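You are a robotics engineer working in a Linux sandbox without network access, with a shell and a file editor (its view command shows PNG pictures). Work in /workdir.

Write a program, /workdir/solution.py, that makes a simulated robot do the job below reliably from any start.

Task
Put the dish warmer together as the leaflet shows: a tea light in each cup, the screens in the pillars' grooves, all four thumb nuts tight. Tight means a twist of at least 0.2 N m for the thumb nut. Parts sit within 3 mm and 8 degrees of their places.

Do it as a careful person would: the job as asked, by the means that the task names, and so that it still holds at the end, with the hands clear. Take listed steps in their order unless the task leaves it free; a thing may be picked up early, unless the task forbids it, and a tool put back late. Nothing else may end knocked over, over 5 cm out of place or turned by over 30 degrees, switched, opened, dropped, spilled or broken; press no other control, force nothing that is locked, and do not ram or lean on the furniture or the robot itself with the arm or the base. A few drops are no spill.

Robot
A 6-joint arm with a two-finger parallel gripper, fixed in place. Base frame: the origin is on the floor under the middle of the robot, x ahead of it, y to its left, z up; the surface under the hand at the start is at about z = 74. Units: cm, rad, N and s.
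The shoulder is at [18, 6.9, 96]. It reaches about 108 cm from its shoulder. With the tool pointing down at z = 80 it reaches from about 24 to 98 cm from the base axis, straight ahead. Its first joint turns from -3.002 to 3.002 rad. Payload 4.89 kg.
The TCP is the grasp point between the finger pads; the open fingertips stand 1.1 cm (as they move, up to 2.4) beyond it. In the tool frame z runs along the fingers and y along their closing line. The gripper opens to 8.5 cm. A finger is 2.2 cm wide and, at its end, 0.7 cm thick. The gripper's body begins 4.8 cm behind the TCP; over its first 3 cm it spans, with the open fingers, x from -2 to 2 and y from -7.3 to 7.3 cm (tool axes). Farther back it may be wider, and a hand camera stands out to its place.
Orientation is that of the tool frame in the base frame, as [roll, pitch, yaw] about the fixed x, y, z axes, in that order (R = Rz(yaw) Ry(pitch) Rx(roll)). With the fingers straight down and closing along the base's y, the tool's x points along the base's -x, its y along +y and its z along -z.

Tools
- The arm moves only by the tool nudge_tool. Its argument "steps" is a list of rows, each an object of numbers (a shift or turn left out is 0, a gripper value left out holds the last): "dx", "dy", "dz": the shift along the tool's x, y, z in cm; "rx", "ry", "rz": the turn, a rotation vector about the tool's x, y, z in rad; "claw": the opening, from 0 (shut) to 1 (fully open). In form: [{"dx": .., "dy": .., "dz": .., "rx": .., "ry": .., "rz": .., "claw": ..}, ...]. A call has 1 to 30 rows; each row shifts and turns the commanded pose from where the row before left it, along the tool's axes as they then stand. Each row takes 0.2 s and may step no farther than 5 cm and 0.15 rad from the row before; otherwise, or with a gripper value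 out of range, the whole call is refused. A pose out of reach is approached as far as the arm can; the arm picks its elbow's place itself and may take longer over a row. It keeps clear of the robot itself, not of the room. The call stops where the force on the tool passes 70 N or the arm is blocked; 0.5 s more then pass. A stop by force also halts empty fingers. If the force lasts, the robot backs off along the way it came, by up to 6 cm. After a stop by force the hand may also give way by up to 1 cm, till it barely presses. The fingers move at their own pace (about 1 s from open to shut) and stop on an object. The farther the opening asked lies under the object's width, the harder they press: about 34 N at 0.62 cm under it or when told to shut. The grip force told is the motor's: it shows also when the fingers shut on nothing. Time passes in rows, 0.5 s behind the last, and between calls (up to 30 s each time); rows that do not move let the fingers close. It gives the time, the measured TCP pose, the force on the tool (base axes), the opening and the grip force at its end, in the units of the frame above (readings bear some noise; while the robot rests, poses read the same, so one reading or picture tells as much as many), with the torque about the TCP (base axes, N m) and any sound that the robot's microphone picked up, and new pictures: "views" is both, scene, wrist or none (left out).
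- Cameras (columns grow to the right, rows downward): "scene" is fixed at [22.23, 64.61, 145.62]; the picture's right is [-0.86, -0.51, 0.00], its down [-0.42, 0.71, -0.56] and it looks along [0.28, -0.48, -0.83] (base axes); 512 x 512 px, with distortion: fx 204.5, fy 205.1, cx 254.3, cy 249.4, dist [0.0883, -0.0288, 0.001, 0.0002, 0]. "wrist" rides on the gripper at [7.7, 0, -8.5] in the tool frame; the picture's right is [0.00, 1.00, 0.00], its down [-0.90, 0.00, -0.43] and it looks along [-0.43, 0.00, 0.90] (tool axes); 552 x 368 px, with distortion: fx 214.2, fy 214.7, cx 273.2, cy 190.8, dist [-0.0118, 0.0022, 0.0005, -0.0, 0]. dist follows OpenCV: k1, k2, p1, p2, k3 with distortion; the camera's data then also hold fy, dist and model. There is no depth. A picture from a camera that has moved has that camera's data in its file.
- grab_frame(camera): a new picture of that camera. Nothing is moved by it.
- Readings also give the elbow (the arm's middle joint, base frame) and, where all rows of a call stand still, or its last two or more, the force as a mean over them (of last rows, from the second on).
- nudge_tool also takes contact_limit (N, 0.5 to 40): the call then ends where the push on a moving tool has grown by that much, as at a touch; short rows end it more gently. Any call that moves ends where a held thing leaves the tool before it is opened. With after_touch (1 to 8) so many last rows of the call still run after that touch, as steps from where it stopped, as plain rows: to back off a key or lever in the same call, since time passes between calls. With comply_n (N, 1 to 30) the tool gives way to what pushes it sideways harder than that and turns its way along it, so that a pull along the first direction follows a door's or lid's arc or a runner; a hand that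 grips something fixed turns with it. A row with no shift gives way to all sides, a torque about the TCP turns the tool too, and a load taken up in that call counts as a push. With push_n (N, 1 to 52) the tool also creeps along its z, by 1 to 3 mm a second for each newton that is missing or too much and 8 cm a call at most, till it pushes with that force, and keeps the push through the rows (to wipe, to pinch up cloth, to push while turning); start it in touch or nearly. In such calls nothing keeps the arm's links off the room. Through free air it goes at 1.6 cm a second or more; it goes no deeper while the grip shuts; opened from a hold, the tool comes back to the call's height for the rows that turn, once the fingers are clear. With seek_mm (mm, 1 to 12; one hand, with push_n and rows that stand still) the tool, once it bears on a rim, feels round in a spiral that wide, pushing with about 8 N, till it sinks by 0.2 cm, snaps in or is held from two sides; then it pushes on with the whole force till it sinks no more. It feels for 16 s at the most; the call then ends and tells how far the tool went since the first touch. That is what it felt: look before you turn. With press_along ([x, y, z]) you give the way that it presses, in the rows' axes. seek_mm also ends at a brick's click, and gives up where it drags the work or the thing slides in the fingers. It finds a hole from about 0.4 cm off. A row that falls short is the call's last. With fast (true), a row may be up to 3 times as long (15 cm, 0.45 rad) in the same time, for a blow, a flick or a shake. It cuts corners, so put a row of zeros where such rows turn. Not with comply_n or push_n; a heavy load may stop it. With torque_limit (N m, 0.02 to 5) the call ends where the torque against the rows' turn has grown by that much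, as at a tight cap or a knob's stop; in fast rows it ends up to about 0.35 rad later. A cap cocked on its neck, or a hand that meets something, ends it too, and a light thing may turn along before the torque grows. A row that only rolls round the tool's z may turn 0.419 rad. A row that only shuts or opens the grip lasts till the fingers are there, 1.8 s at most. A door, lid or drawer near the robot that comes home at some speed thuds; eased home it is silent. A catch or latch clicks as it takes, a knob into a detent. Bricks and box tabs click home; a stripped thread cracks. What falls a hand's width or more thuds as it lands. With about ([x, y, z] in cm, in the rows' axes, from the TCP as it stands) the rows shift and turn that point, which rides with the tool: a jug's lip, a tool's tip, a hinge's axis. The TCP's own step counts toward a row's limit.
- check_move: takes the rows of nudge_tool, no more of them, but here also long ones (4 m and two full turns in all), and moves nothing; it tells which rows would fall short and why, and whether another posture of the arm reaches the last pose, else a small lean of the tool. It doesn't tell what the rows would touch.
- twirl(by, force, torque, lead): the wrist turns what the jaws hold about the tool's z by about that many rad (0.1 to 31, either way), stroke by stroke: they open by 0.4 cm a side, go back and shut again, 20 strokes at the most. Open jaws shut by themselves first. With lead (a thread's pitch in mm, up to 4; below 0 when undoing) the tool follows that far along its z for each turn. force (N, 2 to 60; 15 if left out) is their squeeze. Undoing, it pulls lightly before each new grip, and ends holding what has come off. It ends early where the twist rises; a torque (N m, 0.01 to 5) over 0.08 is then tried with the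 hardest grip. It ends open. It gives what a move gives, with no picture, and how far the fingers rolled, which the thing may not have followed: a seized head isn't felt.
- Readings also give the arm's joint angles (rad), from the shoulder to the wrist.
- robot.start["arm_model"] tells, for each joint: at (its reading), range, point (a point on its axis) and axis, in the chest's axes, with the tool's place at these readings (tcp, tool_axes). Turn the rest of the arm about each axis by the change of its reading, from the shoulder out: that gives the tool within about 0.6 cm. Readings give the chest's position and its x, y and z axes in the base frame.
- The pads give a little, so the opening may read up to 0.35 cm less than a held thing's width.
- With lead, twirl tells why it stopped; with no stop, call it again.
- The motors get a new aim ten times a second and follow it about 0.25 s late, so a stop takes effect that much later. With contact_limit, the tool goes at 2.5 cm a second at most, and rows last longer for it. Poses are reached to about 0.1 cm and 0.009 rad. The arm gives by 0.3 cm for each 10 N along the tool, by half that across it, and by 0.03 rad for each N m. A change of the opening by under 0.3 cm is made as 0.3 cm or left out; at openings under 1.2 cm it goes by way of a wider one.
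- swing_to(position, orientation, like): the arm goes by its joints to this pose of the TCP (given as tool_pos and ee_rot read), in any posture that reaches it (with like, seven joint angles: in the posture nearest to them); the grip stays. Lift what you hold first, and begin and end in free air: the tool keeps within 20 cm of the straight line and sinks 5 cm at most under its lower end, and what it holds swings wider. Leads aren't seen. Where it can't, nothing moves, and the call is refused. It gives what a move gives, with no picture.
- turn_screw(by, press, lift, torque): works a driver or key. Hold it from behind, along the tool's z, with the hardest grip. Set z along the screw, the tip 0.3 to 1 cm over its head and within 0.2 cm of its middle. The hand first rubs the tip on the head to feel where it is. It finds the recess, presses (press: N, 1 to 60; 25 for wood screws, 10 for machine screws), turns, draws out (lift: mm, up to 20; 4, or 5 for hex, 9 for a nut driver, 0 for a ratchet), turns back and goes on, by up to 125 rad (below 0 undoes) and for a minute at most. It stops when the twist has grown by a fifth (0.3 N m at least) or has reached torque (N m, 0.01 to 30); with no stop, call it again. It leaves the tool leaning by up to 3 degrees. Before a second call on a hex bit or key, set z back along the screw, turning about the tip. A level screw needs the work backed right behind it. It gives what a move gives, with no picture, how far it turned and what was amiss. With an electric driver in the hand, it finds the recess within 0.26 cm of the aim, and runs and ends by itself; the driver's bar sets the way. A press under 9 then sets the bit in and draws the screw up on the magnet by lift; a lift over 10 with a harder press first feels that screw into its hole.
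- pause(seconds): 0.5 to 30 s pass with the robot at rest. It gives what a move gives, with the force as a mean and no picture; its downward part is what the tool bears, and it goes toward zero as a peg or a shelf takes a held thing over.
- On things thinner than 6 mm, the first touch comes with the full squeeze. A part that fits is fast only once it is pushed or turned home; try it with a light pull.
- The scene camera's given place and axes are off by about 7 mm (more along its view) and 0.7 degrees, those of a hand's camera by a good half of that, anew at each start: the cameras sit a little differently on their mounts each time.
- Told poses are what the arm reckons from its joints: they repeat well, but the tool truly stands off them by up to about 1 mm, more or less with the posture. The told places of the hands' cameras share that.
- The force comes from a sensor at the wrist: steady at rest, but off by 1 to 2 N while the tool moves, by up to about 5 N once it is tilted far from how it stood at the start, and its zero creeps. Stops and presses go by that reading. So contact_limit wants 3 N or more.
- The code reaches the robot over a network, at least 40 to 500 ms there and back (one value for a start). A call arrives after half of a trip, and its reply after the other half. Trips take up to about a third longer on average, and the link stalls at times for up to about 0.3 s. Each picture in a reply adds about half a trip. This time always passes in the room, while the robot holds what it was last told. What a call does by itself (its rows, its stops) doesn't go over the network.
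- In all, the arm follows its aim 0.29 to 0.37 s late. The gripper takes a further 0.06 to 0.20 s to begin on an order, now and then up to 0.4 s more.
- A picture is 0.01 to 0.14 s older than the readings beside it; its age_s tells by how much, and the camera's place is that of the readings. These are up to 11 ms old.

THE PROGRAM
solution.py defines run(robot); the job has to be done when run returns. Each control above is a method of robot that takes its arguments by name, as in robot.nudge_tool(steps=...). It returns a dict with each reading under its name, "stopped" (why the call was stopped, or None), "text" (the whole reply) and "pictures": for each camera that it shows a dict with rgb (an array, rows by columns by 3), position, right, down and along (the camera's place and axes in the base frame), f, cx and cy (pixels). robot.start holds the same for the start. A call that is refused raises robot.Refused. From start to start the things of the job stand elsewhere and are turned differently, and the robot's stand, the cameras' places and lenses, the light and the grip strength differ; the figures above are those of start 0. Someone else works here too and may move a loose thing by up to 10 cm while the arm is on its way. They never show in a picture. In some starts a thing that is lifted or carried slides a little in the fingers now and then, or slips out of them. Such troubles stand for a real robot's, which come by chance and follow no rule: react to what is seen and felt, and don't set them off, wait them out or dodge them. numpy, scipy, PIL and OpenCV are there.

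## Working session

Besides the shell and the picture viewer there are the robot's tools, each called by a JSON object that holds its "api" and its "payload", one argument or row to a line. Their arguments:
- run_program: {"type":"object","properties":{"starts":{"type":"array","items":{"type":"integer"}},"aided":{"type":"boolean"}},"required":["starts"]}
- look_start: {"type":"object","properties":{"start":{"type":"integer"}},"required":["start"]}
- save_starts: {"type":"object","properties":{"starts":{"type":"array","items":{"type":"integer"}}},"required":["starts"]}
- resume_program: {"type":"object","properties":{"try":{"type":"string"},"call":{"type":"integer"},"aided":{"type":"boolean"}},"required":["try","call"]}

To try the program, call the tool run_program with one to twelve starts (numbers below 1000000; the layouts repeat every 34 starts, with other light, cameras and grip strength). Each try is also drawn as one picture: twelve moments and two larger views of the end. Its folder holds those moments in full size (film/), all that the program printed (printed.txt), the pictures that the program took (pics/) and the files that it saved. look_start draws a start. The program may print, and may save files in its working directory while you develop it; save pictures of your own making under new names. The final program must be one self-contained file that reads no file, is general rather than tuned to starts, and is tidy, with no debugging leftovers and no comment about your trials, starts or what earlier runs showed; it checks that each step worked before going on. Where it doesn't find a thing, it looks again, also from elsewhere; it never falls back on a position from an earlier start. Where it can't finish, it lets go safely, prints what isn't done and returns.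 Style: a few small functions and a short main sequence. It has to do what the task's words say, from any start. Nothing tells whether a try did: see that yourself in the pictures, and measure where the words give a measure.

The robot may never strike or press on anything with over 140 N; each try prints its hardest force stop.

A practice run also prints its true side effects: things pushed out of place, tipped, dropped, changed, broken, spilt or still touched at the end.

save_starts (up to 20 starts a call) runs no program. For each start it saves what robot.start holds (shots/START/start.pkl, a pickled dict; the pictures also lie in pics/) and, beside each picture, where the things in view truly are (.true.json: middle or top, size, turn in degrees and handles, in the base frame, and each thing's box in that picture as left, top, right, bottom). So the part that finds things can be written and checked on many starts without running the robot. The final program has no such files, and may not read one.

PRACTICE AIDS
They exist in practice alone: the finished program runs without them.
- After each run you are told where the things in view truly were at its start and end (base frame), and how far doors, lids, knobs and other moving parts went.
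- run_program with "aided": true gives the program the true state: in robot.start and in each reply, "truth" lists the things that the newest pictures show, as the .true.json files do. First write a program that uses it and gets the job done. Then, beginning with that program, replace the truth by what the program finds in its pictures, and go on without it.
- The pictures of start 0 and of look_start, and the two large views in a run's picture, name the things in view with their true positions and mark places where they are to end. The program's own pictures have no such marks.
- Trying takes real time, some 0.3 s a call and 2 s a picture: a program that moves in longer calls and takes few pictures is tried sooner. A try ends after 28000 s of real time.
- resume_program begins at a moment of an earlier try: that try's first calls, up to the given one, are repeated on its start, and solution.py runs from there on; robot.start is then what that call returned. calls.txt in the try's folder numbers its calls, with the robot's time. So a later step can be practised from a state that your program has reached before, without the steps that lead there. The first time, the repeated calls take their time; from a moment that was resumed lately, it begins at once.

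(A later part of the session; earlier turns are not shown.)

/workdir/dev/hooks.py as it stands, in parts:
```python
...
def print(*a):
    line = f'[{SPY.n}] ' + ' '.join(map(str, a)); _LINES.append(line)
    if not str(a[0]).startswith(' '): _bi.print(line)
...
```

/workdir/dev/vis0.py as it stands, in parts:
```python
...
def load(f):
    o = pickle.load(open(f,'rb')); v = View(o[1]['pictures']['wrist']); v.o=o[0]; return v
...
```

```bash
cd /workdir && cat dev/src/f_bench.py dev/src/g_hand.py
```

```text
# ---------------------------------------------------------------- the table and what is on it

GROUND = np.dstack([*np.meshgrid(np.arange(150.0), np.arange(-125.0, 125)), np.full((250, 150), TABLE)])
CARRY_HEIGHT = 11.0


def at_ground(chart, points):
    return sample(chart.astype(np.float32), np.atleast_2d(points)[:, :2] - GROUND[0, 0, :2])


def slant(camera, points):
    ray = points - camera[:3, 3]
    return np.linalg.norm(ray[..., :2], axis=-1) / -ray[..., 2]


class Bench:
    """The arm, the things that it has seen, and charts of where it has seen bare table and paper."""

    def __init__(self, robot):
        self.robot, self.arm, self.mount = robot, Arm(robot), np.eye(4)
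        self.things, self.held, self.grip, self.origin = [], None, None, None
        self.seen, self.bare, self.white = np.zeros((3, *GROUND.shape[:2]), np.float32)

    def of(self, kind):
        return [thing for thing in self.things if thing.kind is kind]

    @property
    def base(self):
        return self.of(BASE)[0]

    def seated(self, kind):
        return [thing for thing in self.base.riders if thing.kind is kind]

    def loose(self, kind):
        return [thing for thing in self.of(kind) if thing.seat is None]

    def others(self, *left_out):
        riders = [rider for thing in left_out if thing for rider in thing.riders]
        return [thing for thing in self.things if thing not in left_out and thing not in riders]

    def cloud(self, *left_out):
        points = [thing.points for thing in self.others(self.held, *left_out)]
        return np.vstack(points + [np.zeros((1, 3))])

    def boxes(self, opening):
        """The boxes of the hand and of what it holds."""
        if not self.held:
            return hand_boxes(opening)
        load = carry(self.grip, self.held.kind.points)
        return np.vstack([hand_boxes(opening), [(load.min(0), load.max(0))]])

    def table(self):
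        """For each cell, how far it lies inside the part of the table that has been seen."""
        cells = np.argwhere(cv2.erode(np.uint8(self.bare > 0.7), np.ones((5, 5))))[:, ::-1]
        hull = cv2.convexHull(np.int32([*cells, *circle(25, *(SHOULDER - GROUND[0, 0])[:2])]))
        return cv2.distanceTransform(cv2.fillConvexPoly(np.zeros(self.bare.shape, np.uint8), hull, 1), cv2.DIST_L2, 5)

    def view(self):
        pictures = self.arm.reply.get("pictures") or self.robot.grab_frame(camera="wrist")["pictures"]
        if self.held:
            self.held.pose = self.arm.tool @ self.grip
        return View(pictures["wrist"], self.arm.tool, self.arm.opening, self.mount)

    def routes(self, goal, boxes):
        """Ways to goal, the plainest first: straight, or up, across and down."""
        def aloft(tool, height, radius):
            inward = max(0, math.dist(tool[:2, 3], SHOULDER[:2]) - radius) * heading(azimuth(tool[:3, 3]))
            return shifted(tool, max(0, TABLE + height - lowest(tool, boxes)) * UP - inward)
        if apart(self.arm.aim, goal) < 10:
            yield [goal]
        for height, radius in itertools.product((CARRY_HEIGHT, 16, 22, 29), (120, 86, 80, 68)):
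            first, last = (aloft(tool, height, radius) for tool in (self.arm.aim, goal))
            yield [first, last, goal]
            way = straight_way(first, last)
            middle = way[len(way) // 2]
            middle[:2, 3] = (SHOULDER + 50 * heading(azimuth(middle[:3, 3])))[:2]
            yield [first, middle, last, goal]

    def travel(self, goal, opening=None):
        """Takes the hand to goal by a clear way, and returns the picture from there."""
        now, then = self.boxes(self.arm.opening), self.boxes(opening or self.arm.opening)
        cloud = self.cloud()
        wanted = 0.8 * min(2, clearance(self.arm.aim, now, cloud), clearance(goal, then, cloud))
        for route in self.routes(goal, np.vstack([now, then])):
            legs = [straight_way(a, b, 2)[1:] for a, b in zip([self.arm.aim] + route, route)]
            if all(clearance(tool, now if leg is legs[0] else then, cloud) >= max(wanted, 0)
                   for leg in legs for tool in leg):
                for i, tool in enumerate(route):
                    if tool is goal or not np.allclose(tool, self.arm.aim, atol=0.05) and not np.allclose(tool, goal):
                        self.arm.move(tool, opening if i or tool is goal else None, look=tool is goal)
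                return self.view()
        raise Trouble("there is no clear way for the hand")


def chart(bench, view):
    pixels = view.project(GROUND)
    shown = sample(view.clear, pixels) * (slant(view.camera, GROUND) < 1.5)
    bench.seen += shown
    bench.bare += shown * sample(view.masks["table"], pixels)
    bench.white += shown * sample(view.masks["pale"], pixels)


def follow(bench, view, target=None):
    """Corrects the places of the loose parts that the picture shows well, and forgets those that are gone."""
    for thing in bench.others(bench.held):
        others = bench.others(thing)
        if thing.seat is None and thing.kind in KINDS[1:] and (thing is target or slant(view.camera, thing.middle) < 1.0):
            if view.edges(thing, others)[2] > (0.2 if thing is target else 0.7):
                turns = (0, -0.04, 0.04) if thing.kind.period or abs(thing.pose[2, 2]) < 0.5 else (0,)
                if settle(thing, view, 1.0, turns, others)[0] < thing.kind.sure - 0.25:
                    bench.things.remove(thing)


def discover(bench, view, kind, rest, span):
    """Adds the parts of this kind that the picture shows where nothing was known to be."""
    tried = []
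    for guess, likeness in guesses(view, kind, rest, view.tool[:3, 3], span):
        thing, known = Thing(kind, guess), [other for other in bench.things if other.kind in KINDS]
        if slant(view.camera, thing.middle) > 1.2 or any(other.gap(thing.middle) < 0.8 for other in known + tried):
            continue
        tried += [thing] * kind.large
        score, shown = settle(thing, view, 1.5 if kind.large else 1.0, rest.turns, bench.things)
        if (score > kind.sure or kind.large and likeness > 0.68) and shown > 0.65:
            if on_table(thing, view, bench.things) > (0.1 if kind is SCREEN else 0.5):
                bench.things.append(thing)


def notice(bench, view, target=None):
    follow(bench, view, target)
    for kind in KINDS:
        missing = len(bench.of(kind)) < kind.count
        if missing or not kind.large:
            discover(bench, view, kind, STANDING[kind], 40 if missing else 10)


def viewpoints(bench):
    """Poses high over the table, clear of its walls."""
    inside = bench.table()
    for radius, angle, lean in itertools.product((38, 50, 62, 74, 84), np.arange(-1.6, 1.7, 0.16), (-0.25, 0, 0.25)):
        tool = hand_pose((SHOULDER + radius * heading(angle)) * (1, 1, 0) + 104 * UP, angle, lean * heading(angle))
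        if reachable(tool) and at_ground(inside, [tool[:3, 3], *posture(tool)[3]]).min() > 13:
            yield tool


def survey(bench, enough, tries=25):
    """Looks down on the table, round the known parts first and ever more steeply, until enough()."""
    view, cells = bench.view(), GROUND[::3, ::3]
    clear, on_hand = cv2.erode(view.clear, np.ones((25, 25))), inverse(view.tool) @ view.camera

    def slants(tool):
        steep = slant(tool @ on_hand, cells)
        return np.where((sample(clear, view.project(cells, tool @ on_hand)) > 0.5) & (steep < 1.0), steep, 3.0)

    best = slants(view.tool)
    for _ in range(tries):
        chart(bench, view)
        notice(bench, view)
        gaps = [thing.gap(cells) for thing in bench.things if thing.kind in KINDS]
        wanted = np.exp(-(np.min(gaps, axis=0) / 22) ** 2) + 0.02 if gaps else 1
        wanted *= ((bench.table() > 0) | (bench.seen < 0.5))[::3, ::3]
        gains = [(np.sum(wanted * np.maximum(best - slants(tool), 0)), tool) for tool in viewpoints(bench)]
        if not gains:
            raise Trouble("the camera shows no table")
        gain, tool = max(gains, key=lambda option: option[0] / (150 + apart(option[1], view.tool)))
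        if enough() and np.sum(wanted * (best - slants(tool) > 1.5)) < 15:
            return
        view = bench.travel(tool, FULL_OPENING)
        best = np.minimum(best, slants(tool))


def find_leaflet(bench):
    """Finds the leaflet's stand by its lower margin, which has table before it and at both ends."""
    paper = (bench.white - bench.bare) / np.maximum(bench.seen, 1)
    offsets = np.dstack([*np.meshgrid(*[np.arange(-28.0, 29)] * 2), np.zeros((57, 57))])
    options = []
    for yaw in azimuth(bench.base.middle) + np.arange(-1.3, 1.3, 0.03):
        x, y = offsets @ heading(yaw), abs(offsets @ heading(yaw + math.pi / 2))
        margin, front, ends = (part / part.sum() for part in (
            (abs(x - 2) < 2) & (y < 21), (abs(x + 2) < 2) & (y < 21), (abs(x - 1.5) < 1.5) & (abs(y - 24) < 3)))
        score = cv2.filter2D(paper, -1, margin - front - 0.5 * ends) * (bench.base.gap(GROUND) < 30)
        options.append((score.max(), upright(*GROUND.reshape(-1, 3)[score.argmax()], yaw)))
    score, place = max(options, key=lambda option: option[0])
    if score > 1:
        bench.things.append(Thing(LEAFLET, place))


def over(bench, place, yaw, height, lean=0.0, aside=0.0):
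    """A pose from which the camera faces a place on the table, drawn in as far as the reach asks."""
    place = (*place[:2], TABLE + height) + (3 - 22 * lean) * heading(yaw) + aside * heading(yaw + math.pi / 2)
    tools = [hand_pose(place - back * heading(azimuth(place)), yaw, lean * heading(yaw)) for back in range(0, 25, 3)]
    boxes, cloud = bench.boxes(bench.arm.opening), bench.cloud()
    return next((tool for tool in tools if clearance(tool, boxes, cloud) > 2), None)


def calibrate(bench):
    """Finds how the camera truly sits on the hand, from views of the base from all sides."""
    base, ahead = bench.base, azimuth(bench.base.middle)
    spots = [over(bench, base.middle, ahead + turn, *rest) for turn, *rest in (
        (0, 29), (0, 22, 0, 9), (0, 22, 0, -9), (-1.3, 18), (-2.6, 22), (-2.6, 14), (0, 16, 0.3), (0, 14), (1.3, 18), (2.6, 22))]
    views = [bench.travel(tool, FULL_OPENING) for tool in spots if tool is not None]
    others = bench.others(base)
    for view in views[:1]:
        sweep(base, view, level_shifts(base, view, 2.5), (0, -0.04, 0.04), others)
    for reaches in ((10, 8, 6, 4, 3), (3, 2, 1.5, 1.5)):
        fit(base, views, base.pose, (1, 1, 0, 0, 0, 0.05), others, (0.5, 0.5, 0.5, 0.01, 0.01, 0.01), reaches)
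    if len(views) < 5 or np.mean([support(base, view, others)[0] for view in views]) < 0.55:
        raise Trouble("the views of the base do not agree")
    bench.mount = inverse(views[0].told) @ views[0].camera
    for view in views[:3]:
        follow(bench, view)


def get_bearings(bench):
    survey(bench, lambda: all(len(bench.of(kind)) >= kind.count for kind in KINDS))
    if not bench.of(BASE):
        raise Trouble("the base was not found")
    find_leaflet(bench)
    calibrate(bench)
    if len(bench.of(SCREEN)) > 1:
        one, other = bench.of(SCREEN)[:2]
        bench.things.append(Thing(RACK, upright(*(one.middle + other.middle)[:2] / 2, TABLE, yaw_of(one.pose))))


# ---------------------------------------------------------------- taking and putting down

ANY_LEAN = np.arange(-18, 18) * math.pi / 18
OPEN_BY, RELEASE_BY = 1.7, 1.1


def pinch_pose(kind, pinch, lean):
    """The tool in the part's frame, leaning about its closing line."""
    x, y, tips, yaw, width = pinch
    half = min(kind.middle[2], tips + 0.5)
    tip = (x, y, half + (tips - half) * math.cos(lean)) + math.sin(lean) * heading(yaw)
    return hand_pose(tip, yaw, lean * heading(yaw)) @ pose((0, 0, -tip_depth(width)))


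def backed(tool):
    """The tool drawn back along itself, as far as the reach allows."""
    ways = [tool @ pose((0, 0, -back)) for back in (7, 5.5, 4)]
    return next((way for way in ways if reachable(way)), ways[-1])


def grips(bench, thing, goals, pinches, leans):
    """The ways to grip the thing so that the hand stays off the table here and at one of the goals."""
    def level(tool):
        return tool[2, 2] < -0.5 and abs(tool[2, 1]) < 0.2
    floors = [carry(place, thing.kind.points)[:, 2].min() for place in (thing.pose, *goals)]
    for pinch, lean in itertools.product(pinches, leans):
        start, fingers = pinch_pose(thing.kind, pinch, lean), hand_boxes(pinch[4])
        if not (level(thing.pose @ start) and reachable(thing.pose @ start)):
            continue
        for goal, floor in zip(goals, floors[1:]):
            hold = start
            if level(goal @ hold):
                for place, under in ((thing.pose, floors[0]), (goal, floor)):
                    lift = max(0, under + min(0.25, pinch[2]) - lowest(place @ hold, fingers))
                    hold = inverse(place) @ raised(place @ hold, lift)
                if math.dist(hold[:3, 3], start[:3, 3]) < 1.5:
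                    yield thing.pose @ hold, goal @ hold, pinch[4]


def best_grip(bench, thing, goals, pinches, leans):
    """The tool's pose at the thing and at a goal, and the width there, with the most room."""
    cloud, rooms = bench.cloud(thing), {}

    def room(tool, opening, above):
        key = (tool.round(2).tobytes(), opening)
        if key not in rooms:
            ways = raised(tool, above), raised(tool, 3), backed(tool)
            rooms[key] = min(clearance(way, hand_boxes(opening), cloud) for way in ways)
        return rooms[key]

    def effort(grip):
        here, there, width = grip
        return (sum(3 * math.acos(min(1, -tool[2, 2])) + 0.1 * posture(tool)[1] ** 2 for tool in (here, there))
                + 0.15 * abs(posture(here)[1] - posture(bench.arm.tool)[1]) + width / 2
                + 0.1 * math.dist(carry(there, (7.7, 0, 0))[:2], bench.base.middle[:2]))

    best, most = None, 0.1
    for grip in sorted(grips(bench, thing, goals, pinches, leans), key=effort):
        free = min(room(grip[0], grip[2] + OPEN_BY, 0), room(grip[1], grip[2] + RELEASE_BY, 1.0), 1.0)
        if free > most + 0.02:
            best, most = grip, free
        if most == 1.0:
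            break
    return best


def take(bench, thing, goals, pinches, leans=(0,)):
    """Looks at the thing from close by and grips it. Returns the goal that this grip suits."""
    arm, name = bench.arm, thing.kind.name
    for looks in range(6):
        grip = best_grip(bench, thing, goals, pinches, leans)
        if grip is None:
            raise Trouble(f"there is no room to grip the {name}")
        here, there, width = grip
        if looks and apart(backed(here), arm.tool) < 1.5 and np.linalg.norm(turn_of(here @ inverse(arm.tool))) < 0.15:
            break
        notice(bench, bench.travel(backed(here), width + OPEN_BY), thing)
        if thing not in bench.things:
            raise Trouble(f"the {name} is not where it was seen")
    arm.move(backed(here), width + OPEN_BY)
    if arm.move(here, step=1.5, touch=6) and math.dist(arm.tool[:3, 3], here[:3, 3]) > 0.3:
        raise Trouble(f"the fingers met something over the {name}")
    arm.fingers(width - 0.4 if thing.kind is TEA else 0, look=True)
    if abs(arm.opening - width) > 0.35:
        raise Trouble(f"the fingers shut to {arm.opening:.1f} cm on the {name}")
    bench.held, bench.grip, bench.origin, thing.held = thing, inverse(here) @ thing.pose, thing.pose, True
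    bench.grip[2, 3] += (inverse(arm.tool) @ here)[2, 3]
    fit_held(bench, bench.view(), (0.15, 0.08, 0.02, 0, 0, 0.01))
    return there @ inverse(here) @ thing.pose


def fit_held(bench, view, doubt):
    frame = view.tool.copy()
    frame[:3, 3] = carry(view.tool, (0, 0, tip_depth(bench.arm.opening) - 0.7))
    fit(bench.held, [view], frame, doubt, reaches=(4, 2, 1.5))
    bench.grip = inverse(view.tool) @ bench.held.pose


def check_held(bench, view):
    """Sees whether the part has slid in the fingers, and where it is now."""
    thing, before = bench.held, bench.held.pose
    if thing.kind is SCREEN:
        view, doubt = view.only(SCREEN.colour), (0.1, 0.04, 0, 0, 0, 0.002)
        sweep(thing, view, np.outer(np.linspace(-5, 5, 201), before[:3, 0]))
    else:
        slides = [x * view.tool[:3, 0] - z * UP for x in (0, -0.1, 0.1) for z in np.arange(-0.1, 1.2, 0.1)]
        sweep(thing, view, np.array(slides))
        doubt = (0.12, 0.05, 0.15, 0, 0.04, 0.01)
        if np.linalg.norm(view.project(thing.middle) - view.project(carry(before, thing.kind.middle))) < 1.5:
            thing.pose, doubt = before, (0.04, 0.04, 0.02, 0, 0.003, 0.004)
    fit_held(bench, view, doubt)
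    if support(thing, view)[0] < 0.3:
        raise Trouble(f"the {thing.kind.name} does not show in the fingers")


def let_go(bench):
    arm, thing = bench.arm, bench.held
    if thing:
        thing.pose, thing.held, bench.held = arm.tool @ bench.grip, False, None
    arm.fingers(arm.opening + RELEASE_BY)
    arm.move(backed(arm.aim), step=2, look=True)


def put_down(bench, goal):
    """Sets the held part on the table."""
    check_held(bench, bench.travel(raised(goal @ inverse(bench.grip), 3)))
    tool, thing = goal @ inverse(bench.grip), bench.held
    bench.arm.move(raised(tool, 1.2))
    bench.arm.move(raised(tool, -0.6), step=0.6, touch=4)
    let_go(bench)
    thing.pose = goal


def free_places(bench, thing):
    """Places on bare table in easy reach, the near and roomy ones first."""
    bare = cv2.erode(cv2.morphologyEx(np.uint8(bench.bare > 0.7), cv2.MORPH_CLOSE, np.ones((7, 7))), np.ones((15, 15)))
    cells = GROUND[(bare > 0) & (bench.table() > 18) & (abs(np.linalg.norm(GROUND - SHOULDER, axis=2) - 65) < 18)]
    room = np.min([other.gap(cells) for other in bench.others(thing)], axis=0) - thing.kind.size.max() / 2
    return cells[np.argsort(np.linalg.norm(cells - thing.middle, axis=1) - 8 * np.minimum(room, 9))]


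def fetch(bench, thing):
    """Stands a small part upright at a free place."""
    place = free_places(bench, thing)[0]
    ends = [np.eye(4)] + [pose((0, 0, thing.kind.size[2]), (math.pi, 0, 0))] * (thing.kind is PILLAR)
    goals = [upright(*place, yaw) @ end for yaw in ALL_ROUND[::3] for end in ends]
    goal = take(bench, thing, goals, thing.kind.pinches, ANY_LEAN)
    put_down(bench, goal)
    thing.pose = upright(*place, yaw_of(goal))


def drag(bench, thing, farthest, near_enough):
    """Draws a large part over the table, by the shortest clear way after which it is near_enough."""
    cloud = bench.cloud(thing)
    cloud = cloud[cloud[:, 2] < TABLE + thing.kind.size[2]]
    inward = azimuth(thing.middle) + math.pi
    ways = [length * heading(inward + turn) for length in np.linspace(0, farthest, 10)[1:]
            for turn in sorted(np.linspace(-1.2, 1.2, 13), key=abs)]
    wanted = min(2.0, 0.9 * thing.gap(cloud).min())
    for way in ways:
        if near_enough(shifted(thing.pose, way)) and all(
                thing.gap(cloud - share * way).min() >= wanted for share in np.linspace(0.1, 1, 10)):
            take(bench, thing, [shifted(thing.pose, way)], [*thing.kind.pinches, *thing.kind.handles], ANY_LEAN)
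            bench.arm.move(shifted(bench.arm.aim, way), step=1, touch=25)
            let_go(bench)
            thing.pose = upright(*thing.pose[:2, 3], TABLE, yaw_of(thing.pose))
            return
    raise Trouble(f"there is no clear way to draw the {thing.kind.name} nearer")
```

```bash
cd /workdir && cat dev/src/h_job.py; cat dev/hooks.py dev/build.sh dev/ed.py dev/mkres.py dev/lv.py
```

```text
# ---------------------------------------------------------------- putting parts on the base

def fit_base(bench, views):
    """Finds the base's exact place, and with it that of the parts on it."""
    base = bench.base
    others = bench.others(base)
    if support(base, views[0], others)[0] < 0.4:
        sweep(base, views[0], level_shifts(base, views[0], 1.2), (0, -0.04, 0.04), others)
    fit(base, views, base.pose, (0.15, 0.15, 0, 0, 0, 0.01), others)
    if max(support(base, view, others)[0] for view in views) < 0.35:
        raise Trouble("the base is not where it was seen")


def bring(bench, seat, entry):
    """Carries the held part over its seat, and measures both from there."""
    def hover():
        return raised(bench.base.pose @ seat @ inverse(bench.grip), entry + 2.5)
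    middle = over(bench, bench.base.middle, yaw_and_lean(hover())[0], CARRY_HEIGHT + 4 + hover()[2, 3] - lowest(hover(), bench.boxes(8)))
    views = []
    for tool in (middle, hover()):
        if tool is not None:
            views.insert(0, bench.travel(tool))
            check_held(bench, views[0])
            fit_base(bench, views)
    bench.arm.dial(hover(), 0.003 if bench.held.kind.large else 0.01)
    return bench.base.pose @ seat


def height_over(bench, goal):
    return (bench.arm.tool @ bench.grip)[2, 3] - goal[2, 3]


def lower(bench, goal, height, touch=None):
    """Shifts the held part to so far over goal, without turning it."""
    arm = bench.arm
    place = goal[:3, 3] + height * UP - (arm.tool @ bench.grip)[:3, 3] + arm.tool[:3, 3]
    return arm.move(shifted(arm.aim, place - arm.aim[:3, 3]), step=1 if touch else 2, touch=touch)


def trials(goal, steps):
    """Poses round goal, the nearest first, so many steps off in its x, y and yaw."""
    grid = np.unique(np.array(list(itertools.product(range(-2, 3), repeat=3))) * np.sign(steps), axis=0)
    return [goal @ upright(x, y, 0, yaw) for x, y, yaw in np.array(sorted(grid, key=np.linalg.norm)[:27]) * steps]


def aim_at(bench, place, height):
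    if bench.held.kind.large:
        bench.arm.dial(raised(place @ inverse(bench.grip), height), 0.003)
    lower(bench, place, height)


def feel_in(bench, goal, entry, depth):
    """Tries the part at goal and round it until it sinks by depth past the height entry."""
    for place in trials(goal, (0.12, 0.12, 0.007 * bench.held.kind.large)):
        aim_at(bench, place, entry + 0.5)
        if not lower(bench, place, entry - depth, touch=4) or height_over(bench, goal) < entry - 0.27:
            return place
        lower(bench, place, entry + 0.5)
    raise Trouble(f"the {bench.held.kind.name} does not go into its place")


def press_home(bench, place):
    for _ in range(3):
        lower(bench, place, -0.5, touch=5)
        if height_over(bench, place) < 0.35:
            return
    raise Trouble(f"the {bench.held.kind.name} sticks {height_over(bench, place):.1f} cm over its seat")


def put_cup(bench, seat):
    press_home(bench, feel_in(bench, bring(bench, seat, RING_HEIGHT), RING_HEIGHT, 0.6))


def put_tea(bench, seat):
    rim_height = 1.5 - CUP_FLOOR
    feel_in(bench, bring(bench, seat, rim_height), rim_height, 0.6)


def put_on_rods(bench, seat):
    entry = ROD_TOP - seat[2, 3]
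    press_home(bench, feel_in(bench, bring(bench, seat, entry), entry, 0.8))


def level_screen(bench, goal):
    """Presses the held screen on the pillars' tops beside the grooves, which sets it level in the fingers."""
    beside = shifted(goal, 0.6 * goal[:3, 1] * np.sign(goal[:3, 1] @ (bench.base.middle - goal[:3, 3])))
    lower(bench, beside, PILLAR_HEIGHT + 1.8)
    if not lower(bench, beside, PILLAR_HEIGHT - 1, touch=9):
        raise Trouble("the screen does not meet the pillars")
    now = bench.arm.tool @ bench.grip
    bench.grip = inverse(bench.arm.tool) @ upright(*now[:2, 3], goal[2, 3] + PILLAR_HEIGHT, yaw_of(now))
    bench.arm.move(raised(bench.arm.aim, 1), look=True)
    check_held(bench, bench.view())


def put_screen(bench, seat):
    """One end alone on a pillar hardly pushes back, but twists the hand."""
    goal = bring(bench, seat, PILLAR_HEIGHT)
    for place in trials(goal, (0.12, 0.08, 0.006)):
        level_screen(bench, goal)
        aim_at(bench, place, PILLAR_HEIGHT + 0.6)
        idle = np.array(bench.arm.reply["ft_torque"])
        blocked = lower(bench, place, PILLAR_HEIGHT - 0.8, touch=4)
        if not blocked and abs((bench.arm.reply["ft_torque"] - idle) @ goal[:3, 1]) < 0.2:
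            return press_home(bench, place)
        lower(bench, place, PILLAR_HEIGHT + 1.8)
    raise Trouble("the screen does not go into its grooves")


def put_nut(bench, seat):
    entry = ROD_TOP - seat[2, 3]
    goal = feel_in(bench, bring(bench, seat, entry), entry, 0.8)
    for _ in range(4):
        reply = bench.arm.read(bench.robot.twirl(by=20, lead=1.25, torque=0.35))
        bench.arm.lose_aim()
        print('   twirl', reply['stopped'], round(height_over(bench, goal), 2), reply['contact_force'])
        if reply["stopped"]:
            break
    if "twist" not in reply["text"] or abs(height_over(bench, goal)) > 0.6:
        raise Trouble("the thumb nut does not screw down tight")


def check_seat(bench, thing, seat):
    """Looks at the part from two sides, and notes where on the base it sits."""
    thing.pose = bench.base.pose @ seat
    views, (yaw, _) = [bench.view()], yaw_and_lean(bench.arm.tool)
    height = max(bench.arm.tool[2, 3], TABLE + CARRY_HEIGHT + 3) + 6 * thing.kind.large
    spots = [hand_pose((*thing.middle[:2], height) + 2 * heading(yaw + turn), yaw + turn) for turn in (1.3, -1.3, 2.2, -2.2)]
    spots = [tool for tool in spots if clearance(tool, hand_boxes(FULL_OPENING), bench.cloud()) > 1.5]
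    spots.sort(key=lambda tool: math.dist(carry(tool, (7.7, 0, 0)), bench.base.middle) + abs(posture(tool)[1]))
    views += [bench.travel(tool, FULL_OPENING) for tool in spots[:1]]
    fit_base(bench, views)
    thing.pose, others = bench.base.pose @ seat, bench.others(thing)
    if thing.kind is SCREEN:
        views, doubt = [view.only(SCREEN.colour) for view in views], (0, 0.1, 0.2, 0, 0.02, 0.01)
    else:
        doubt = (0.2, 0.2, 0.2, 0.04, 0.04, 0.1 * (thing.kind.period > 0))
        sweep(thing, views[-1], level_shifts(thing, views[-1], 0.4), (0,), others)
    fit(thing, views, thing.pose, doubt, others)
    off = inverse(bench.base.pose @ seat) @ thing.pose
    score = max(support(thing, view, others)[0] for view in views)
    print('  seat', thing.kind.name, off[:3, 3].round(2), turn_of(off).round(3), round(score, 2))
    if score < 0.45 or np.linalg.norm(off[:2, 3]) > 0.3 or abs(off[2, 3]) > 0.35 or np.linalg.norm(turn_of(off)) > 0.09:
        raise Trouble(f"the {thing.kind.name} does not show in its place")
    fit(thing, views, thing.pose, (0.1, 0.1, 0, 0, 0, 0), others)
    thing.seat = seat @ upright(*off[:2, 3], 0, yaw_of(off))
    thing.pose = bench.base.pose @ thing.seat
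    bench.base.riders.append(thing)


def pick_out(bench, kind):
    """The loose parts of this kind, the nearest first; looks for one if none is known."""
    if not bench.loose(kind):
        survey(bench, lambda: bench.loose(kind))
    if not bench.loose(kind):
        raise Trouble(f"no {kind.name} was found")
    return sorted(bench.loose(kind), key=lambda thing: math.dist(thing.middle, SHOULDER))


def install(bench, kind, seat, put):
    period = kind.period or math.pi / 12
    seats = [seat @ pose(turn=turn * UP) for turn in np.arange(0, 6.2, period)]
    leans = (0, 0.17, -0.17, 0.35, -0.35) if kind is SCREEN else (0,)
    for _ in range(4):
        goals, things = [bench.base.pose @ seat for seat in seats], pick_out(bench, kind)
        thing = next((thing for thing in things if best_grip(bench, thing, goals, kind.pinches, leans)), None)
        if thing:
            goal = take(bench, thing, goals, kind.pinches, leans)
            seat = min(seats, key=lambda seat: np.linalg.norm(turn_of(bench.base.pose @ seat @ inverse(goal))))
            bench.arm.move(raised(bench.arm.aim, 3), step=1.5)
            put(bench, seat)
            let_go(bench)
            return check_seat(bench, thing, seat)
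        if kind is GRATE:
            drag(bench, things[0], 27, lambda place: math.dist(place[:2, 3], SHOULDER[:2]) < 87)
        else:
            fetch(bench, things[0])
    raise Trouble(f"the {kind.name} cannot be gripped")


def draw_base_in(bench):
    """Draws the base nearer by its middle cup, where the hand cannot stand upright over every rod."""
    def farthest_rod(place):
        return max(math.dist(carry(place, (*rod, 0))[:2], SHOULDER[:2]) for rod in RODS)
    if farthest_rod(bench.base.pose) > 89.3:
        drag(bench, bench.base, 7, lambda place: farthest_rod(place) < 88.7)
        fit_base(bench, [bench.view()])


def steps(bench):
    for x in RINGS:
        yield install, CUP, upright(x, 0, PLATE_TOP), put_cup
    for cup in bench.seated(CUP):
        yield install, TEA, upright(*cup.seat[:2, 3], PLATE_TOP + CUP_FLOOR), put_tea
    yield draw_base_in,
    for x, y in RODS:
        yield install, PILLAR, upright(x, y, PLATE_TOP, math.pi * (x > 0)), put_on_rods
    for side in (1, -1):
        one, other = (carry(p.seat, (1.3, 0, 0)) for p in bench.seated(PILLAR) if p.seat[1, 3] * side > 0)
        yield install, SCREEN, upright(*(one + other) / 2, math.atan((one - other)[1] / (one - other)[0])), put_screen
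    yield install, GRATE, upright(0, 0, PLATE_TOP + PILLAR_HEIGHT), put_on_rods
    for x, y in RODS:
        yield install, NUT, upright(x, y, PLATE_TOP + PILLAR_HEIGHT + RAIL), put_nut


def recover(bench, trouble):
    """Frees the hand after a trouble, and looks where things are now."""
    arm, thing = bench.arm, bench.held
    if thing and "left the tool" in str(trouble):
        bench.things.remove(thing)
        bench.held = None
        bench.robot.pause(seconds=3)
    if bench.held:
        arm.move(raised(arm.aim, max(0.5, TABLE + CARRY_HEIGHT - lowest(arm.aim, bench.boxes(arm.opening)))))
        put_down(bench, bench.origin)
    else:
        let_go(bench)
    notice(bench, bench.travel(over(bench, arm.aim[:3, 3], yaw_and_lean(arm.aim)[0], 22), FULL_OPENING))


def persist(bench, action, *details):
    trouble = None
    for _ in range(4):
        try:
            if trouble:
                recover(bench, trouble)
            return action(bench, *details)
        except Trouble as error:
            trouble = error
            print(f"Trouble: {error}.")
    raise trouble


def run(robot):
    bench = Bench(robot)
    try:
        get_bearings(bench)
        for step in steps(bench):
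            persist(bench, *step)
    except Trouble as trouble:
        print("gave up", trouble)


# ================================================================ development only
import pickle as _pk, time as _time, builtins as _bi, traceback as _tb
class Spy:
    def __init__(s, robot):
        s._r = robot; s.start = robot.start; s.Refused = robot.Refused; s.last = robot.start; s.n = 0; s.log = []; s.bench = None; s.truth = []
        s._keep(robot.start, 'start', {})
    def _keep(s, o, name, kw):
        if 'tool_pos' in o: s.last = o
        if o.get('truth'): s.truth = o['truth']
        e = {k: v for k, v in o.items() if k not in ('pictures', 'arm_model')}; e.update(n=s.n, call=name, kw=kw)
        e['stack'] = [f.name for f in _tb.extract_stack()[:-2] if f.name in globals() and f.name not in ('run', '_run')]
        if o.get('pictures') and 'wrist' in o['pictures']:
            e['pic'] = {k: v for k, v in o['pictures']['wrist'].items() if k != 'rgb'}
            e['state'] = {k: s.last[k] for k in ('tool_pos', 'ee_rot', 'gripper_width', 'clock')}
            e['png'] = cv2.imencode('.png', o['pictures']['wrist']['rgb'])[1]
            if s.bench: e['world'] = world(s.bench)
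        s.log.append(e)
    def __getattr__(s, name):
        f = getattr(s._r, name)
        def call(**kw):
            o = f(**kw); s.n += 1; s._keep(o, name, kw); return o
        return call
def world(b):
    return dict(things=[(t.kind.name, t.pose.copy(), t.seat, t.held) for t in b.things], mount=b.mount, grip=b.grip, origin=b.origin)
SPY = None
_LINES = []
def print(*a):
    line = f'[{SPY.n}] ' + ' '.join(map(str, a)); _LINES.append(line)
    if not str(a[0]).startswith(' '): _bi.print(line)
_init = Bench.__init__
def _spy_init(self, robot):
    _init(self, robot); SPY.bench = self
Bench.__init__ = _spy_init
_lower = lower
def lower(bench, goal, height, touch=None):
    r = _lower(bench, goal, height, touch)
    if touch: print('    lower', bench.held.kind.name, round(height, 2), '->', round(height_over(bench, goal), 2), r, bench.arm.reply['contact_force'], bench.arm.reply['ft_torque'])
    return r
_check_held = check_held
def check_held(bench, view):
    g = bench.grip.copy()
    try: _check_held(bench, view)
    finally: print('    held', (bench.grip[:3, 3] - g[:3, 3]).round(2), turn_of(bench.grip @ inverse(g)).round(3), np.round(support(bench.held, view), 2), 'at', bench.grip[:3, 3].round(2))
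_fit_base = fit_base
def fit_base(bench, views):
    g = bench.base.pose.copy()
    try: _fit_base(bench, views)
    finally: d = inverse(g) @ bench.base.pose; print('    base', d[:2, 3].round(2), round(yaw_of(d), 4), np.round(support(bench.base, views[0], bench.others(bench.base)), 2))
_recover = recover
def recover(bench, trouble):
    thing = bench.held; at = bench.arm.tool[:3, 3].copy(); st = SPY.log[-1]['stack']
    try: _recover(bench, trouble)
    finally:
        if 'left the tool' in str(trouble):
            nm = {'cup': 'candle cup', 'pillar': 'grooved pillar', 'screen': 'wind screen', 'grate': 'top grate', 'base': 'warmer base'}.get(thing.kind.name, thing.kind.name)
            known = [t.middle for t in bench.of(thing.kind)]
            T = sorted([t for t in SPY.truth if t['name'] == nm], key=lambda t: math.dist(t['centre'][:2], at[:2]))[:2]
            print('DROP', nm, st[-4:], 'tool', at.round(1), 'from', bench.origin[:2, 3].round(1), 'on base', carry(inverse(bench.base.pose), at).round(1), [(t['centre'], t['tilt']) for t in T])
def restore(bench, blob):
    import zlib, base64
    w = _pk.loads(zlib.decompress(base64.b64decode(blob))); names = {k.name: k for k in (*KINDS, RACK, LEAFLET)}
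    bench.mount, bench.grip, bench.origin = w['mount'], w['grip'], w.get('origin')
    bench.seen, bench.bare, bench.white = (w[k].astype(np.float32) / 4 for k in ('seen', 'bare', 'white'))
    for n, p, seat, held in w['things']:
        t = Thing(names[n], p); t.seat, t.held = seat, held; bench.things.append(t)
        if held: bench.held = t; t.pose = bench.arm.tool @ bench.grip
    bench.base.riders = [t for t in bench.things if t.seat is not None]
_run = run
def run(robot):
    global SPY
    SPY = Spy(robot); t = _time.process_time()
    try:
        _run(SPY)
    finally:
        b = SPY.bench
        _pk.dump(SPY.log, open('log.pkl', 'wb')); _pk.dump(dict(world(b), seen=b.seen, bare=b.bare, white=b.white), open('state.pkl', 'wb'))
        _bi.print('cpu', round(_time.process_time() - t), 'seated', len(b.base.riders) if b.of(BASE) else 0); open('lines.txt', 'w').write('\n'.join(_LINES) + '\n')
#!/bin/sh
cd /workdir; cat dev/src/*.py dev/hooks.py > solution.py; python -c "import solution"; rm -rf __pycache__
def sub(f,a,b,c=1):
    f=f if '/' in f else __import__('glob').glob(f'/workdir/dev/src/{f}_*.py')[0]
    s=open(f).read(); assert a in s,(f,a); open(f,'w').write(s.replace(a,b,c))
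def between(f,a,b,new):
    f=f if '/' in f else __import__('glob').glob(f'/workdir/dev/src/{f}_*.py')[0]
    s=open(f).read(); i=s.index(a); j=s.index(b,i) if b else len(s); open(f,'w').write(s[:i]+new+s[j:])
# mkres.py run call [extra.py]: solution.py that goes on from the world as believed at the first picture after that call
import sys,pickle,glob,zlib,base64,numpy as np,os
d=glob.glob(f'/workdir/runs/{sys.argv[1]}*')[0]; n=int(sys.argv[2])
L=pickle.load(open(d+'/log.pkl','rb')); S=pickle.load(open(d+'/state.pkl','rb'))
w=dict(next((e['world'] for e in L if e['n']>n and 'world' in e),S))
prev=[e['world'] for e in L if e['n']<=n and 'world' in e][-1]
if any(t[3] for t in prev['things']) and not any(t[3] for t in w['things']): w=dict(prev)
for k in ('seen','bare','white'): w[k]=np.minimum(S[k]*4,255).astype(np.uint8)
blob=base64.b64encode(zlib.compress(pickle.dumps(w))).decode()
os.system('/workdir/dev/build.sh')
extra=open(sys.argv[3]).read() if len(sys.argv)>3 else '''
def get_bearings(bench): restore(bench, BLOB)
_steps = steps
def steps(bench):
    done = len(bench.base.riders)
    return itertools.islice(_steps(bench), done + (done > 6), None)
'''
open('/workdir/solution.py','a').write(f'\nBLOB = {blob!r}\n'+extra)
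# lv.py run cols scale [crop] n... : pictures with the believed things drawn in
exec(open('/workdir/dev/dv.py').read())
KN={k.name:k for k in (*KINDS,RACK,LEAFLET)}
def things_of(w,T=None):
    out=[]
    for n,p,seat,held in w['things']:
        t=Thing(KN[n],T@w['grip'] if held and T is not None else p); t.seat=seat; t.held=held; out.append(t)
    return out
if __name__=='__main__':
    run,cols,sc=sys.argv[1],int(sys.argv[2]),float(sys.argv[3]); L=loadlog(run); P=[e for e in L if 'png' in e]; ims=[]; box=(0,0,552,368)
    final=pickle.load(open(glob.glob(f'/workdir/runs/{run}*')[0]+'/state.pkl','rb'))
    for a in sys.argv[4:]:
        if ',' in a: box=tuple(map(int,a.split(','))); continue
        lo,hi=map(int,(a.split('-')*2)[:2])
        for i,e in enumerate(P):
            if lo<=e['n']<=hi:
                w=P[i+1]['world'] if i+1<len(P) else final; v=viewof(e,w['mount']); T=[t for t in things_of(w,v.tool) if t.kind in KINDS]
                im=cv2.resize(v.picture['rgb'][box[1]:box[3],box[0]:box[2],::-1],None,fx=sc,fy=sc,interpolation=cv2.INTER_CUBIC if sc>1 else cv2.INTER_AREA)
                for t in T:
                    for p in v.project(v.edges(t,[o for o in T if o is not t])[0]) if len(v.edges(t,[o for o in T if o is not t])[0]) else []: cv2.circle(im,tuple(((p-box[:2]+.5)*sc-.5).round().astype(int).tolist()),1 if sc>2 else 0,(0,255,0),-1)
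                cv2.putText(im,f"{e['n']} {e['stack'][-3] if len(e['stack'])>2 else ''} {(e['stack'] or [''])[-1]}",(5,18),0,0.55,(0,0,255),2); ims.append(im)
    tile(ims,cols)
```

```bash
cd /workdir && ls runs | tail -12; grep -h "twirl" runs/021_start*/lines.txt | head -60; python - <<'E'
import pickle,glob
L=pickle.load(open(glob.glob('/workdir/runs/021_start4*')[0]+'/log.pkl','rb'))
for e in L:
    if e['call']=='twirl': print(e['n'],e['clock'],e['text'][:900]); print()
E
```

```text
020_start0
020_start1
020_start3
020_start4
021_start0
021_start1
021_start2
021_start4
021_start5
021_start6
021_start7
021_start8
[287]    twirl None 0.36 [-0.5, 0.2, 0.7]
[288]    twirl None 0.14 [-0.3, 0.3, 0.6]
[289]    twirl the twist at the wrist rose to the torque asked for 0.14 [-0.4, -0.1, 0.2]
[305]    twirl None 0.52 [-0.8, 0.2, 0.6]
[306]    twirl None 0.35 [0.3, 0.1, 0.7]
[307]    twirl None 0.21 [-0.2, -0.4, 0.6]
[308]    twirl None 0.06 [-0.7, -0.1, 0.5]
[265]    twirl None 0.32 [0.7, 0.2, 1.1]
[266]    twirl None 0.01 [0.6, -0.2, 1.5]
[267]    twirl None -0.12 [1.2, 0.4, 1.2]
[268]    twirl the twist at the wrist rose to the torque asked for -0.17 [1.0, 0.0, 1.0]
[284]    twirl None 0.43 [-0.1, 0.0, 0.8]
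[285]    twirl None 0.21 [0.6, -0.4, 1.1]
[286]    twirl None 0.2 [0.2, -0.3, 1.8]
[287]    twirl None 0.16 [0.4, 0.6, 1.2]
[370]    twirl None 0.41 [0.1, 0.2, 0.0]
[371]    twirl None 0.02 [0.1, 0.2, -0.2]
[372]    twirl the twist at the wrist rose to the torque asked for -0.01 [0.2, -0.2, -0.3]
[388]    twirl None 0.33 [0.5, 0.1, -0.3]
[389]    twirl None 0.08 [-0.1, 0.1, -0.9]
[390]    twirl the twist at the wrist rose to the torque asked for 0.03 [-0.1, -0.5, -0.1]
[407]    twirl None 0.53 [0.6, -0.1, -0.8]
[408]    twirl None 0.31 [0.8, -0.3, -0.9]
[409]    twirl the twist at the wrist rose to the torque asked for 0.18 [0.4, 0.1, -0.6]
[425]    twirl None 0.46 [0.2, 0.2, -1.1]
[426]    twirl None 0.14 [0.2, -0.4, -0.5]
[427]    twirl the twist at the wrist rose to the torque asked for 0.09 [0.4, -0.4, -0.6]
[334]    twirl None 0.95 [0.6, -0.6, 0.3]
[335]    twirl None 0.68 [0.6, 0.1, 0.1]
[336]    twirl the twist at the wrist rose to the torque asked for 0.6 [0.4, -0.3, 0.5]
[352]    twirl None 0.39 [0.5, -0.4, 0.5]
[353]    twirl None 0.15 [0.7, 0.2, -0.2]
[354]    twirl the twist at the wrist rose to the torque asked for 0.13 [0.4, -0.2, 0.4]
[370]    twirl None 0.52 [0.3, 0.7, -0.4]
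[371]    twirl None 0.18 [0.2, 0.7, 0.5]
[372]    twirl the twist at the wrist rose to the torque asked for 0.1 [-0.3, 0.3, -0.4]
[388]    twirl None 0.41 [-0.2, -0.4, 0.5]
[389]    twirl None 0.09 [0.2, 0.4, 0.1]
[390]    twirl the twist at the wrist rose to the torque asked for 0.09 [0.4, 0.3, -0.2]
[310]    twirl None 0.51 [-0.3, -0.2, 0.4]
[311]    twirl None 0.25 [-0.1, 0.1, 0.3]
[312]    twirl None 0.16 [-0.5, -0.1, 0.5]
[313]    twirl None 0.16 [-0.1, 0.5, 0.0]
370 880.2 clock: 880.2
tool_pos: [81.78, -22.3, 85.15]
ee_rot: [-3.138, -0.005, 0.06]
contact_force: [0.1, 0.2, 0.0]
mean force: [0.01, 0.15, 0.04]
ft_torque: [0.0, 0.03, 0.0]
gripper_width: 4.09
grasp_force: 0.0
joint angles: [-0.459, 0.838, 0.0, 1.129, 1.97, 1.564, 2.623]
elbow: [34.59, -13.3, 124.41]
chest position: [0.02, -0.0, 95.99]
chest axes: [[1.0, 0.0, 0.0], [0.0, 1.0, 0.0], [0.0, 0.0, 1.0]]
fingers rolled: 19.897
strokes: 7

371 944.0 clock: 944.0
tool_pos: [81.75, -22.26, 84.76]
ee_rot: [3.131, -0.012, 0.059]
contact_force: [0.1, 0.2, -0.2]
mean force: [0.13, 0.22, -0.25]
ft_torque: [0.0, 0.02, 0.01]
gripper_width: 4.09
grasp_force: 0.0
joint angles: [-0.456, 0.836, 0.0, 1.148, 2.0, 1.574, 2.627]
elbow: [34.61, -13.2, 124.51]
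chest position: [0.02, -0.0, 95.99]
chest axes: [[1.0, 0.0, 0.0], [0.0, 1.0, 0.0], [0.0, 0.0, 1.0]]
fingers rolled: 15.708
strokes: 6

372 970.0 clock: 970.0
tool_pos: [81.74, -22.25, 84.73]
ee_rot: [3.131, 0.007, 1.499]
contact_force: [0.2, -0.2, -0.3]
mean force: [0.01, -0.29, -0.09]
ft_torque: [0.04, 0.05, 0.01]
gripper_width: 4.03
grasp_force: 0.0
joint angles: [-0.456, 0.838, 0.0, 1.145, 1.995, 1.573, 1.187]
elbow: [34.68, -13.31, 124.48]
chest position: [0.02, -0.0, 95.99]
chest axes: [[1.0, 0.0, 0.0], [0.0, 1.0, 0.0], [0.0, 0.0, 1.0]]
fingers rolled: 2.251
strokes: 3
stopped: the twist at the wrist rose to the torque asked for

388 1065.3 clock: 1065.3
tool_pos: [90.01, -29.59, 85.06]
ee_rot: [-3.133, -0.01, -0.028]
contact_force: [0.5, 0.1, -0.3]
mean force: [0.36, -0.04, -0.2]
ft_torque: [0.0, 0.09, 0.01]
gripper_width: 3.91
grasp_force: 0.1
joint angles: [-0.492, 1.155, 0.0, 0.517, 1.677, 1.559, 2.677]
elbow: [40.59, -17.81, 113.2]
chest position: [0.02, -0.0, 95.99]
chest axes: [[1.0, 0.0, 0.0], [0.0, 1.0, 0.0], [0.0, 0.0, 1.0]]
fingers rolled: 19.199
strokes: 7

389 1128.8 clock: 1128.8
tool_pos: [89.94, -29.56, 84.81]
ee_rot: [3.135, -0.016, -0.038]
contact_force: [-0.1, 0.1, -0.9]
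mean force: [-0.11, 0.02, -0.84]
ft_torque: [0.0, 0.0, 0.01]
gripper_width: 3.91
grasp_force: 0.1
joint angles: [-0.49, 1.141, 0.0, 0.553, 1.712, 1.571, 2.69]
elbow: [40.41, -17.61, 113.7]
chest position: [0.02, -0.0, 95.99]
chest axes: [[1.0, 0.0, 0.0], [0.0, 1.0, 0.0], [0.0, 0.0, 1.0]]
fingers rolled: 15.708
strokes: 6

390 1154.9 clock: 1154.9
tool_pos: [89.99, -29.53, 84.76]
ee_rot: [3.131, -0.004, 1.01]
contact_force: [-0.1, -0.5, -0.1]
mean force: [-0.11, -0.37, -0.05]
ft_torque: [0.07, -0.01, 0.0]
gripper_width: 3.91
grasp_force: 0.0
joint angles: [-0.49, 1.15, 0.0, 0.538, 1.698, 1.569, 1.642]
elbow: [40.62, -17.6, 113.39]
chest position: [0.02, -0.0, 95.99]
chest axes: [[1.0, 0.0, 0.0], [0.0, 1.0, 0.0], [0.0, 0.0, 1.0]]
fingers rolled: 2.251
strokes: 3
stopped: the twist at the wrist rose to the torque asked for

407 1255.4 clock: 1255.4
tool_pos: [66.54, -39.48, 85.27]
ee_rot: [3.133, 0.01, -0.281]
contact_force: [0.6, -0.1, -0.8]
mean force: [0.64, -0.33, -0.64]
ft_torque: [0.03, 0.08, 0.0]
gripper_width: 4.09
grasp_force: 0.0
joint angles: [-0.761, 0.689, 0.0, 1.395, 2.079, 1.583, 2.662]
elbow: [26.11, -18.11, 128.8]
chest position: [0.02, -0.0, 95.99]
chest axes: [[1.0, 0.0, 0.0], [0.0, 1.0, 0.0], [0.0, 0.0, 1.0]]
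fingers rolled: 16.581
strokes: 6

408 1319.7 clock: 1319.7
tool_pos: [66.49, -39.5, 85.05]
ee_rot: [3.137, 0.009, -0.279]
contact_force: [0.8, -0.3, -0.9]
mean force: [0.76, -0.21, -0.93]
ft_torque: [0.04, 0.11, 0.01]
gripper_width: 4.09
grasp_force: 0.0
joint angles: [-0.763, 0.693, 0.0, 1.396, 2.084, 1.58, 2.66]
elbow: [26.1, -18.2, 128.7]
chest position: [0.02, -0.0, 95.99]
chest axes: [[1.0, 0.0, 0.0], [0.0, 1.0, 0.0], [0.0, 0.0, 1.0]]
fingers rolled: 15.708
strokes: 6

409 1356.7 clock: 1356.7
tool_pos: [66.54, -39.47, 84.93]
ee_rot: [-3.133, 0.007, 1.047]
contact_force: [0.4, 0.1, -0.6]
mean force: [0.26, -0.07, -0.59]
ft_torque: [0.0, 0.05, 0.01]
gripper_width: 4.03
grasp_force: 0.1
joint angles: [-0.761, 0.695, 0.0, 1.396, 2.084, 1.58, 1.332]
elbow: [26.2, -18.22, 128.7]
chest position: [0.02, -0.0, 95.99]
chest axes: [[1.0, 0.0, 0.0], [0.0, 1.0, 0.0], [0.0, 0.0, 1.0]]
fingers rolled: 5.341
strokes: 4
stopped: the twist at the wrist rose to the torque asked for

425 1450.3 clock: 1450.3
tool_pos: [74.73, -46.78, 85.2]
ee_rot: [3.136, -0.011, -0.213]
contact_force: [0.2, 0.2, -1.1]
mean force: [0.47, 0.26, -0.88]
ft_torque: [-0.04, 0.03, 0.02]
gripper_width: 3.91
grasp_force: 0.0
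joint angles: [-0.759, 0.941, 0.0, 0.934, 1.885, 1.569, 2.595]
elbow: [31.4, -23.21, 120.99]
chest position: [0.02, -0.0, 95.99]
chest axes: [[1.0, 0.0, 0.0], [0.0, 1.0, 0.0], [0.0, 0.0, 1.0]]
fingers rolled: 17.279
strokes: 7

426 1512.6 clock: 1512.6
tool_pos: [74.75, -46.8, 84.88]
ee_rot: [3.138, 0.002, -0.215]
contact_force: [0.2, -0.4, -0.5]
mean force: [0.04, -0.32, -0.4]
ft_torque: [0.05, 0.03, 0.02]
gripper_width: 3.91
grasp_force: 0.0
joint angles: [-0.757, 0.951, 0.0, 0.918, 1.871, 1.574, 2.599]
elbow: [31.59, -23.31, 120.69]
chest position: [0.02, -0.0, 95.99]
chest axes: [[1.0, 0.0, 0.0], [0.0, 1.0, 0.0], [0.0, 0.0, 1.0]]
fingers rolled: 15.708
strokes: 6

427 1548.3 clock: 1548.3
tool_pos: [74.76, -46.85, 84.83]
ee_rot: [-3.138, 0.008, 2.012]
contact_force: [0.4, -0.4, -0.6]
mean force: [0.39, -0.28, -0.75]
ft_torque: [0.07, 0.07, 0.03]
gripper_width: 3.97
grasp_force: 0.0
joint angles: [-0.757, 0.949, 0.0, 0.927, 1.883, 1.578, 0.372]
elbow: [31.59, -23.31, 120.69]
chest position: [0.02, -0.0, 95.99]
chest axes: [[1.0, 0.0, 0.0], [0.0, 1.0, 0.0], [0.0, 0.0, 1.0]]
fingers rolled: 4.887
strokes: 4
stopped: the twist at the wrist rose to the torque asked for
```

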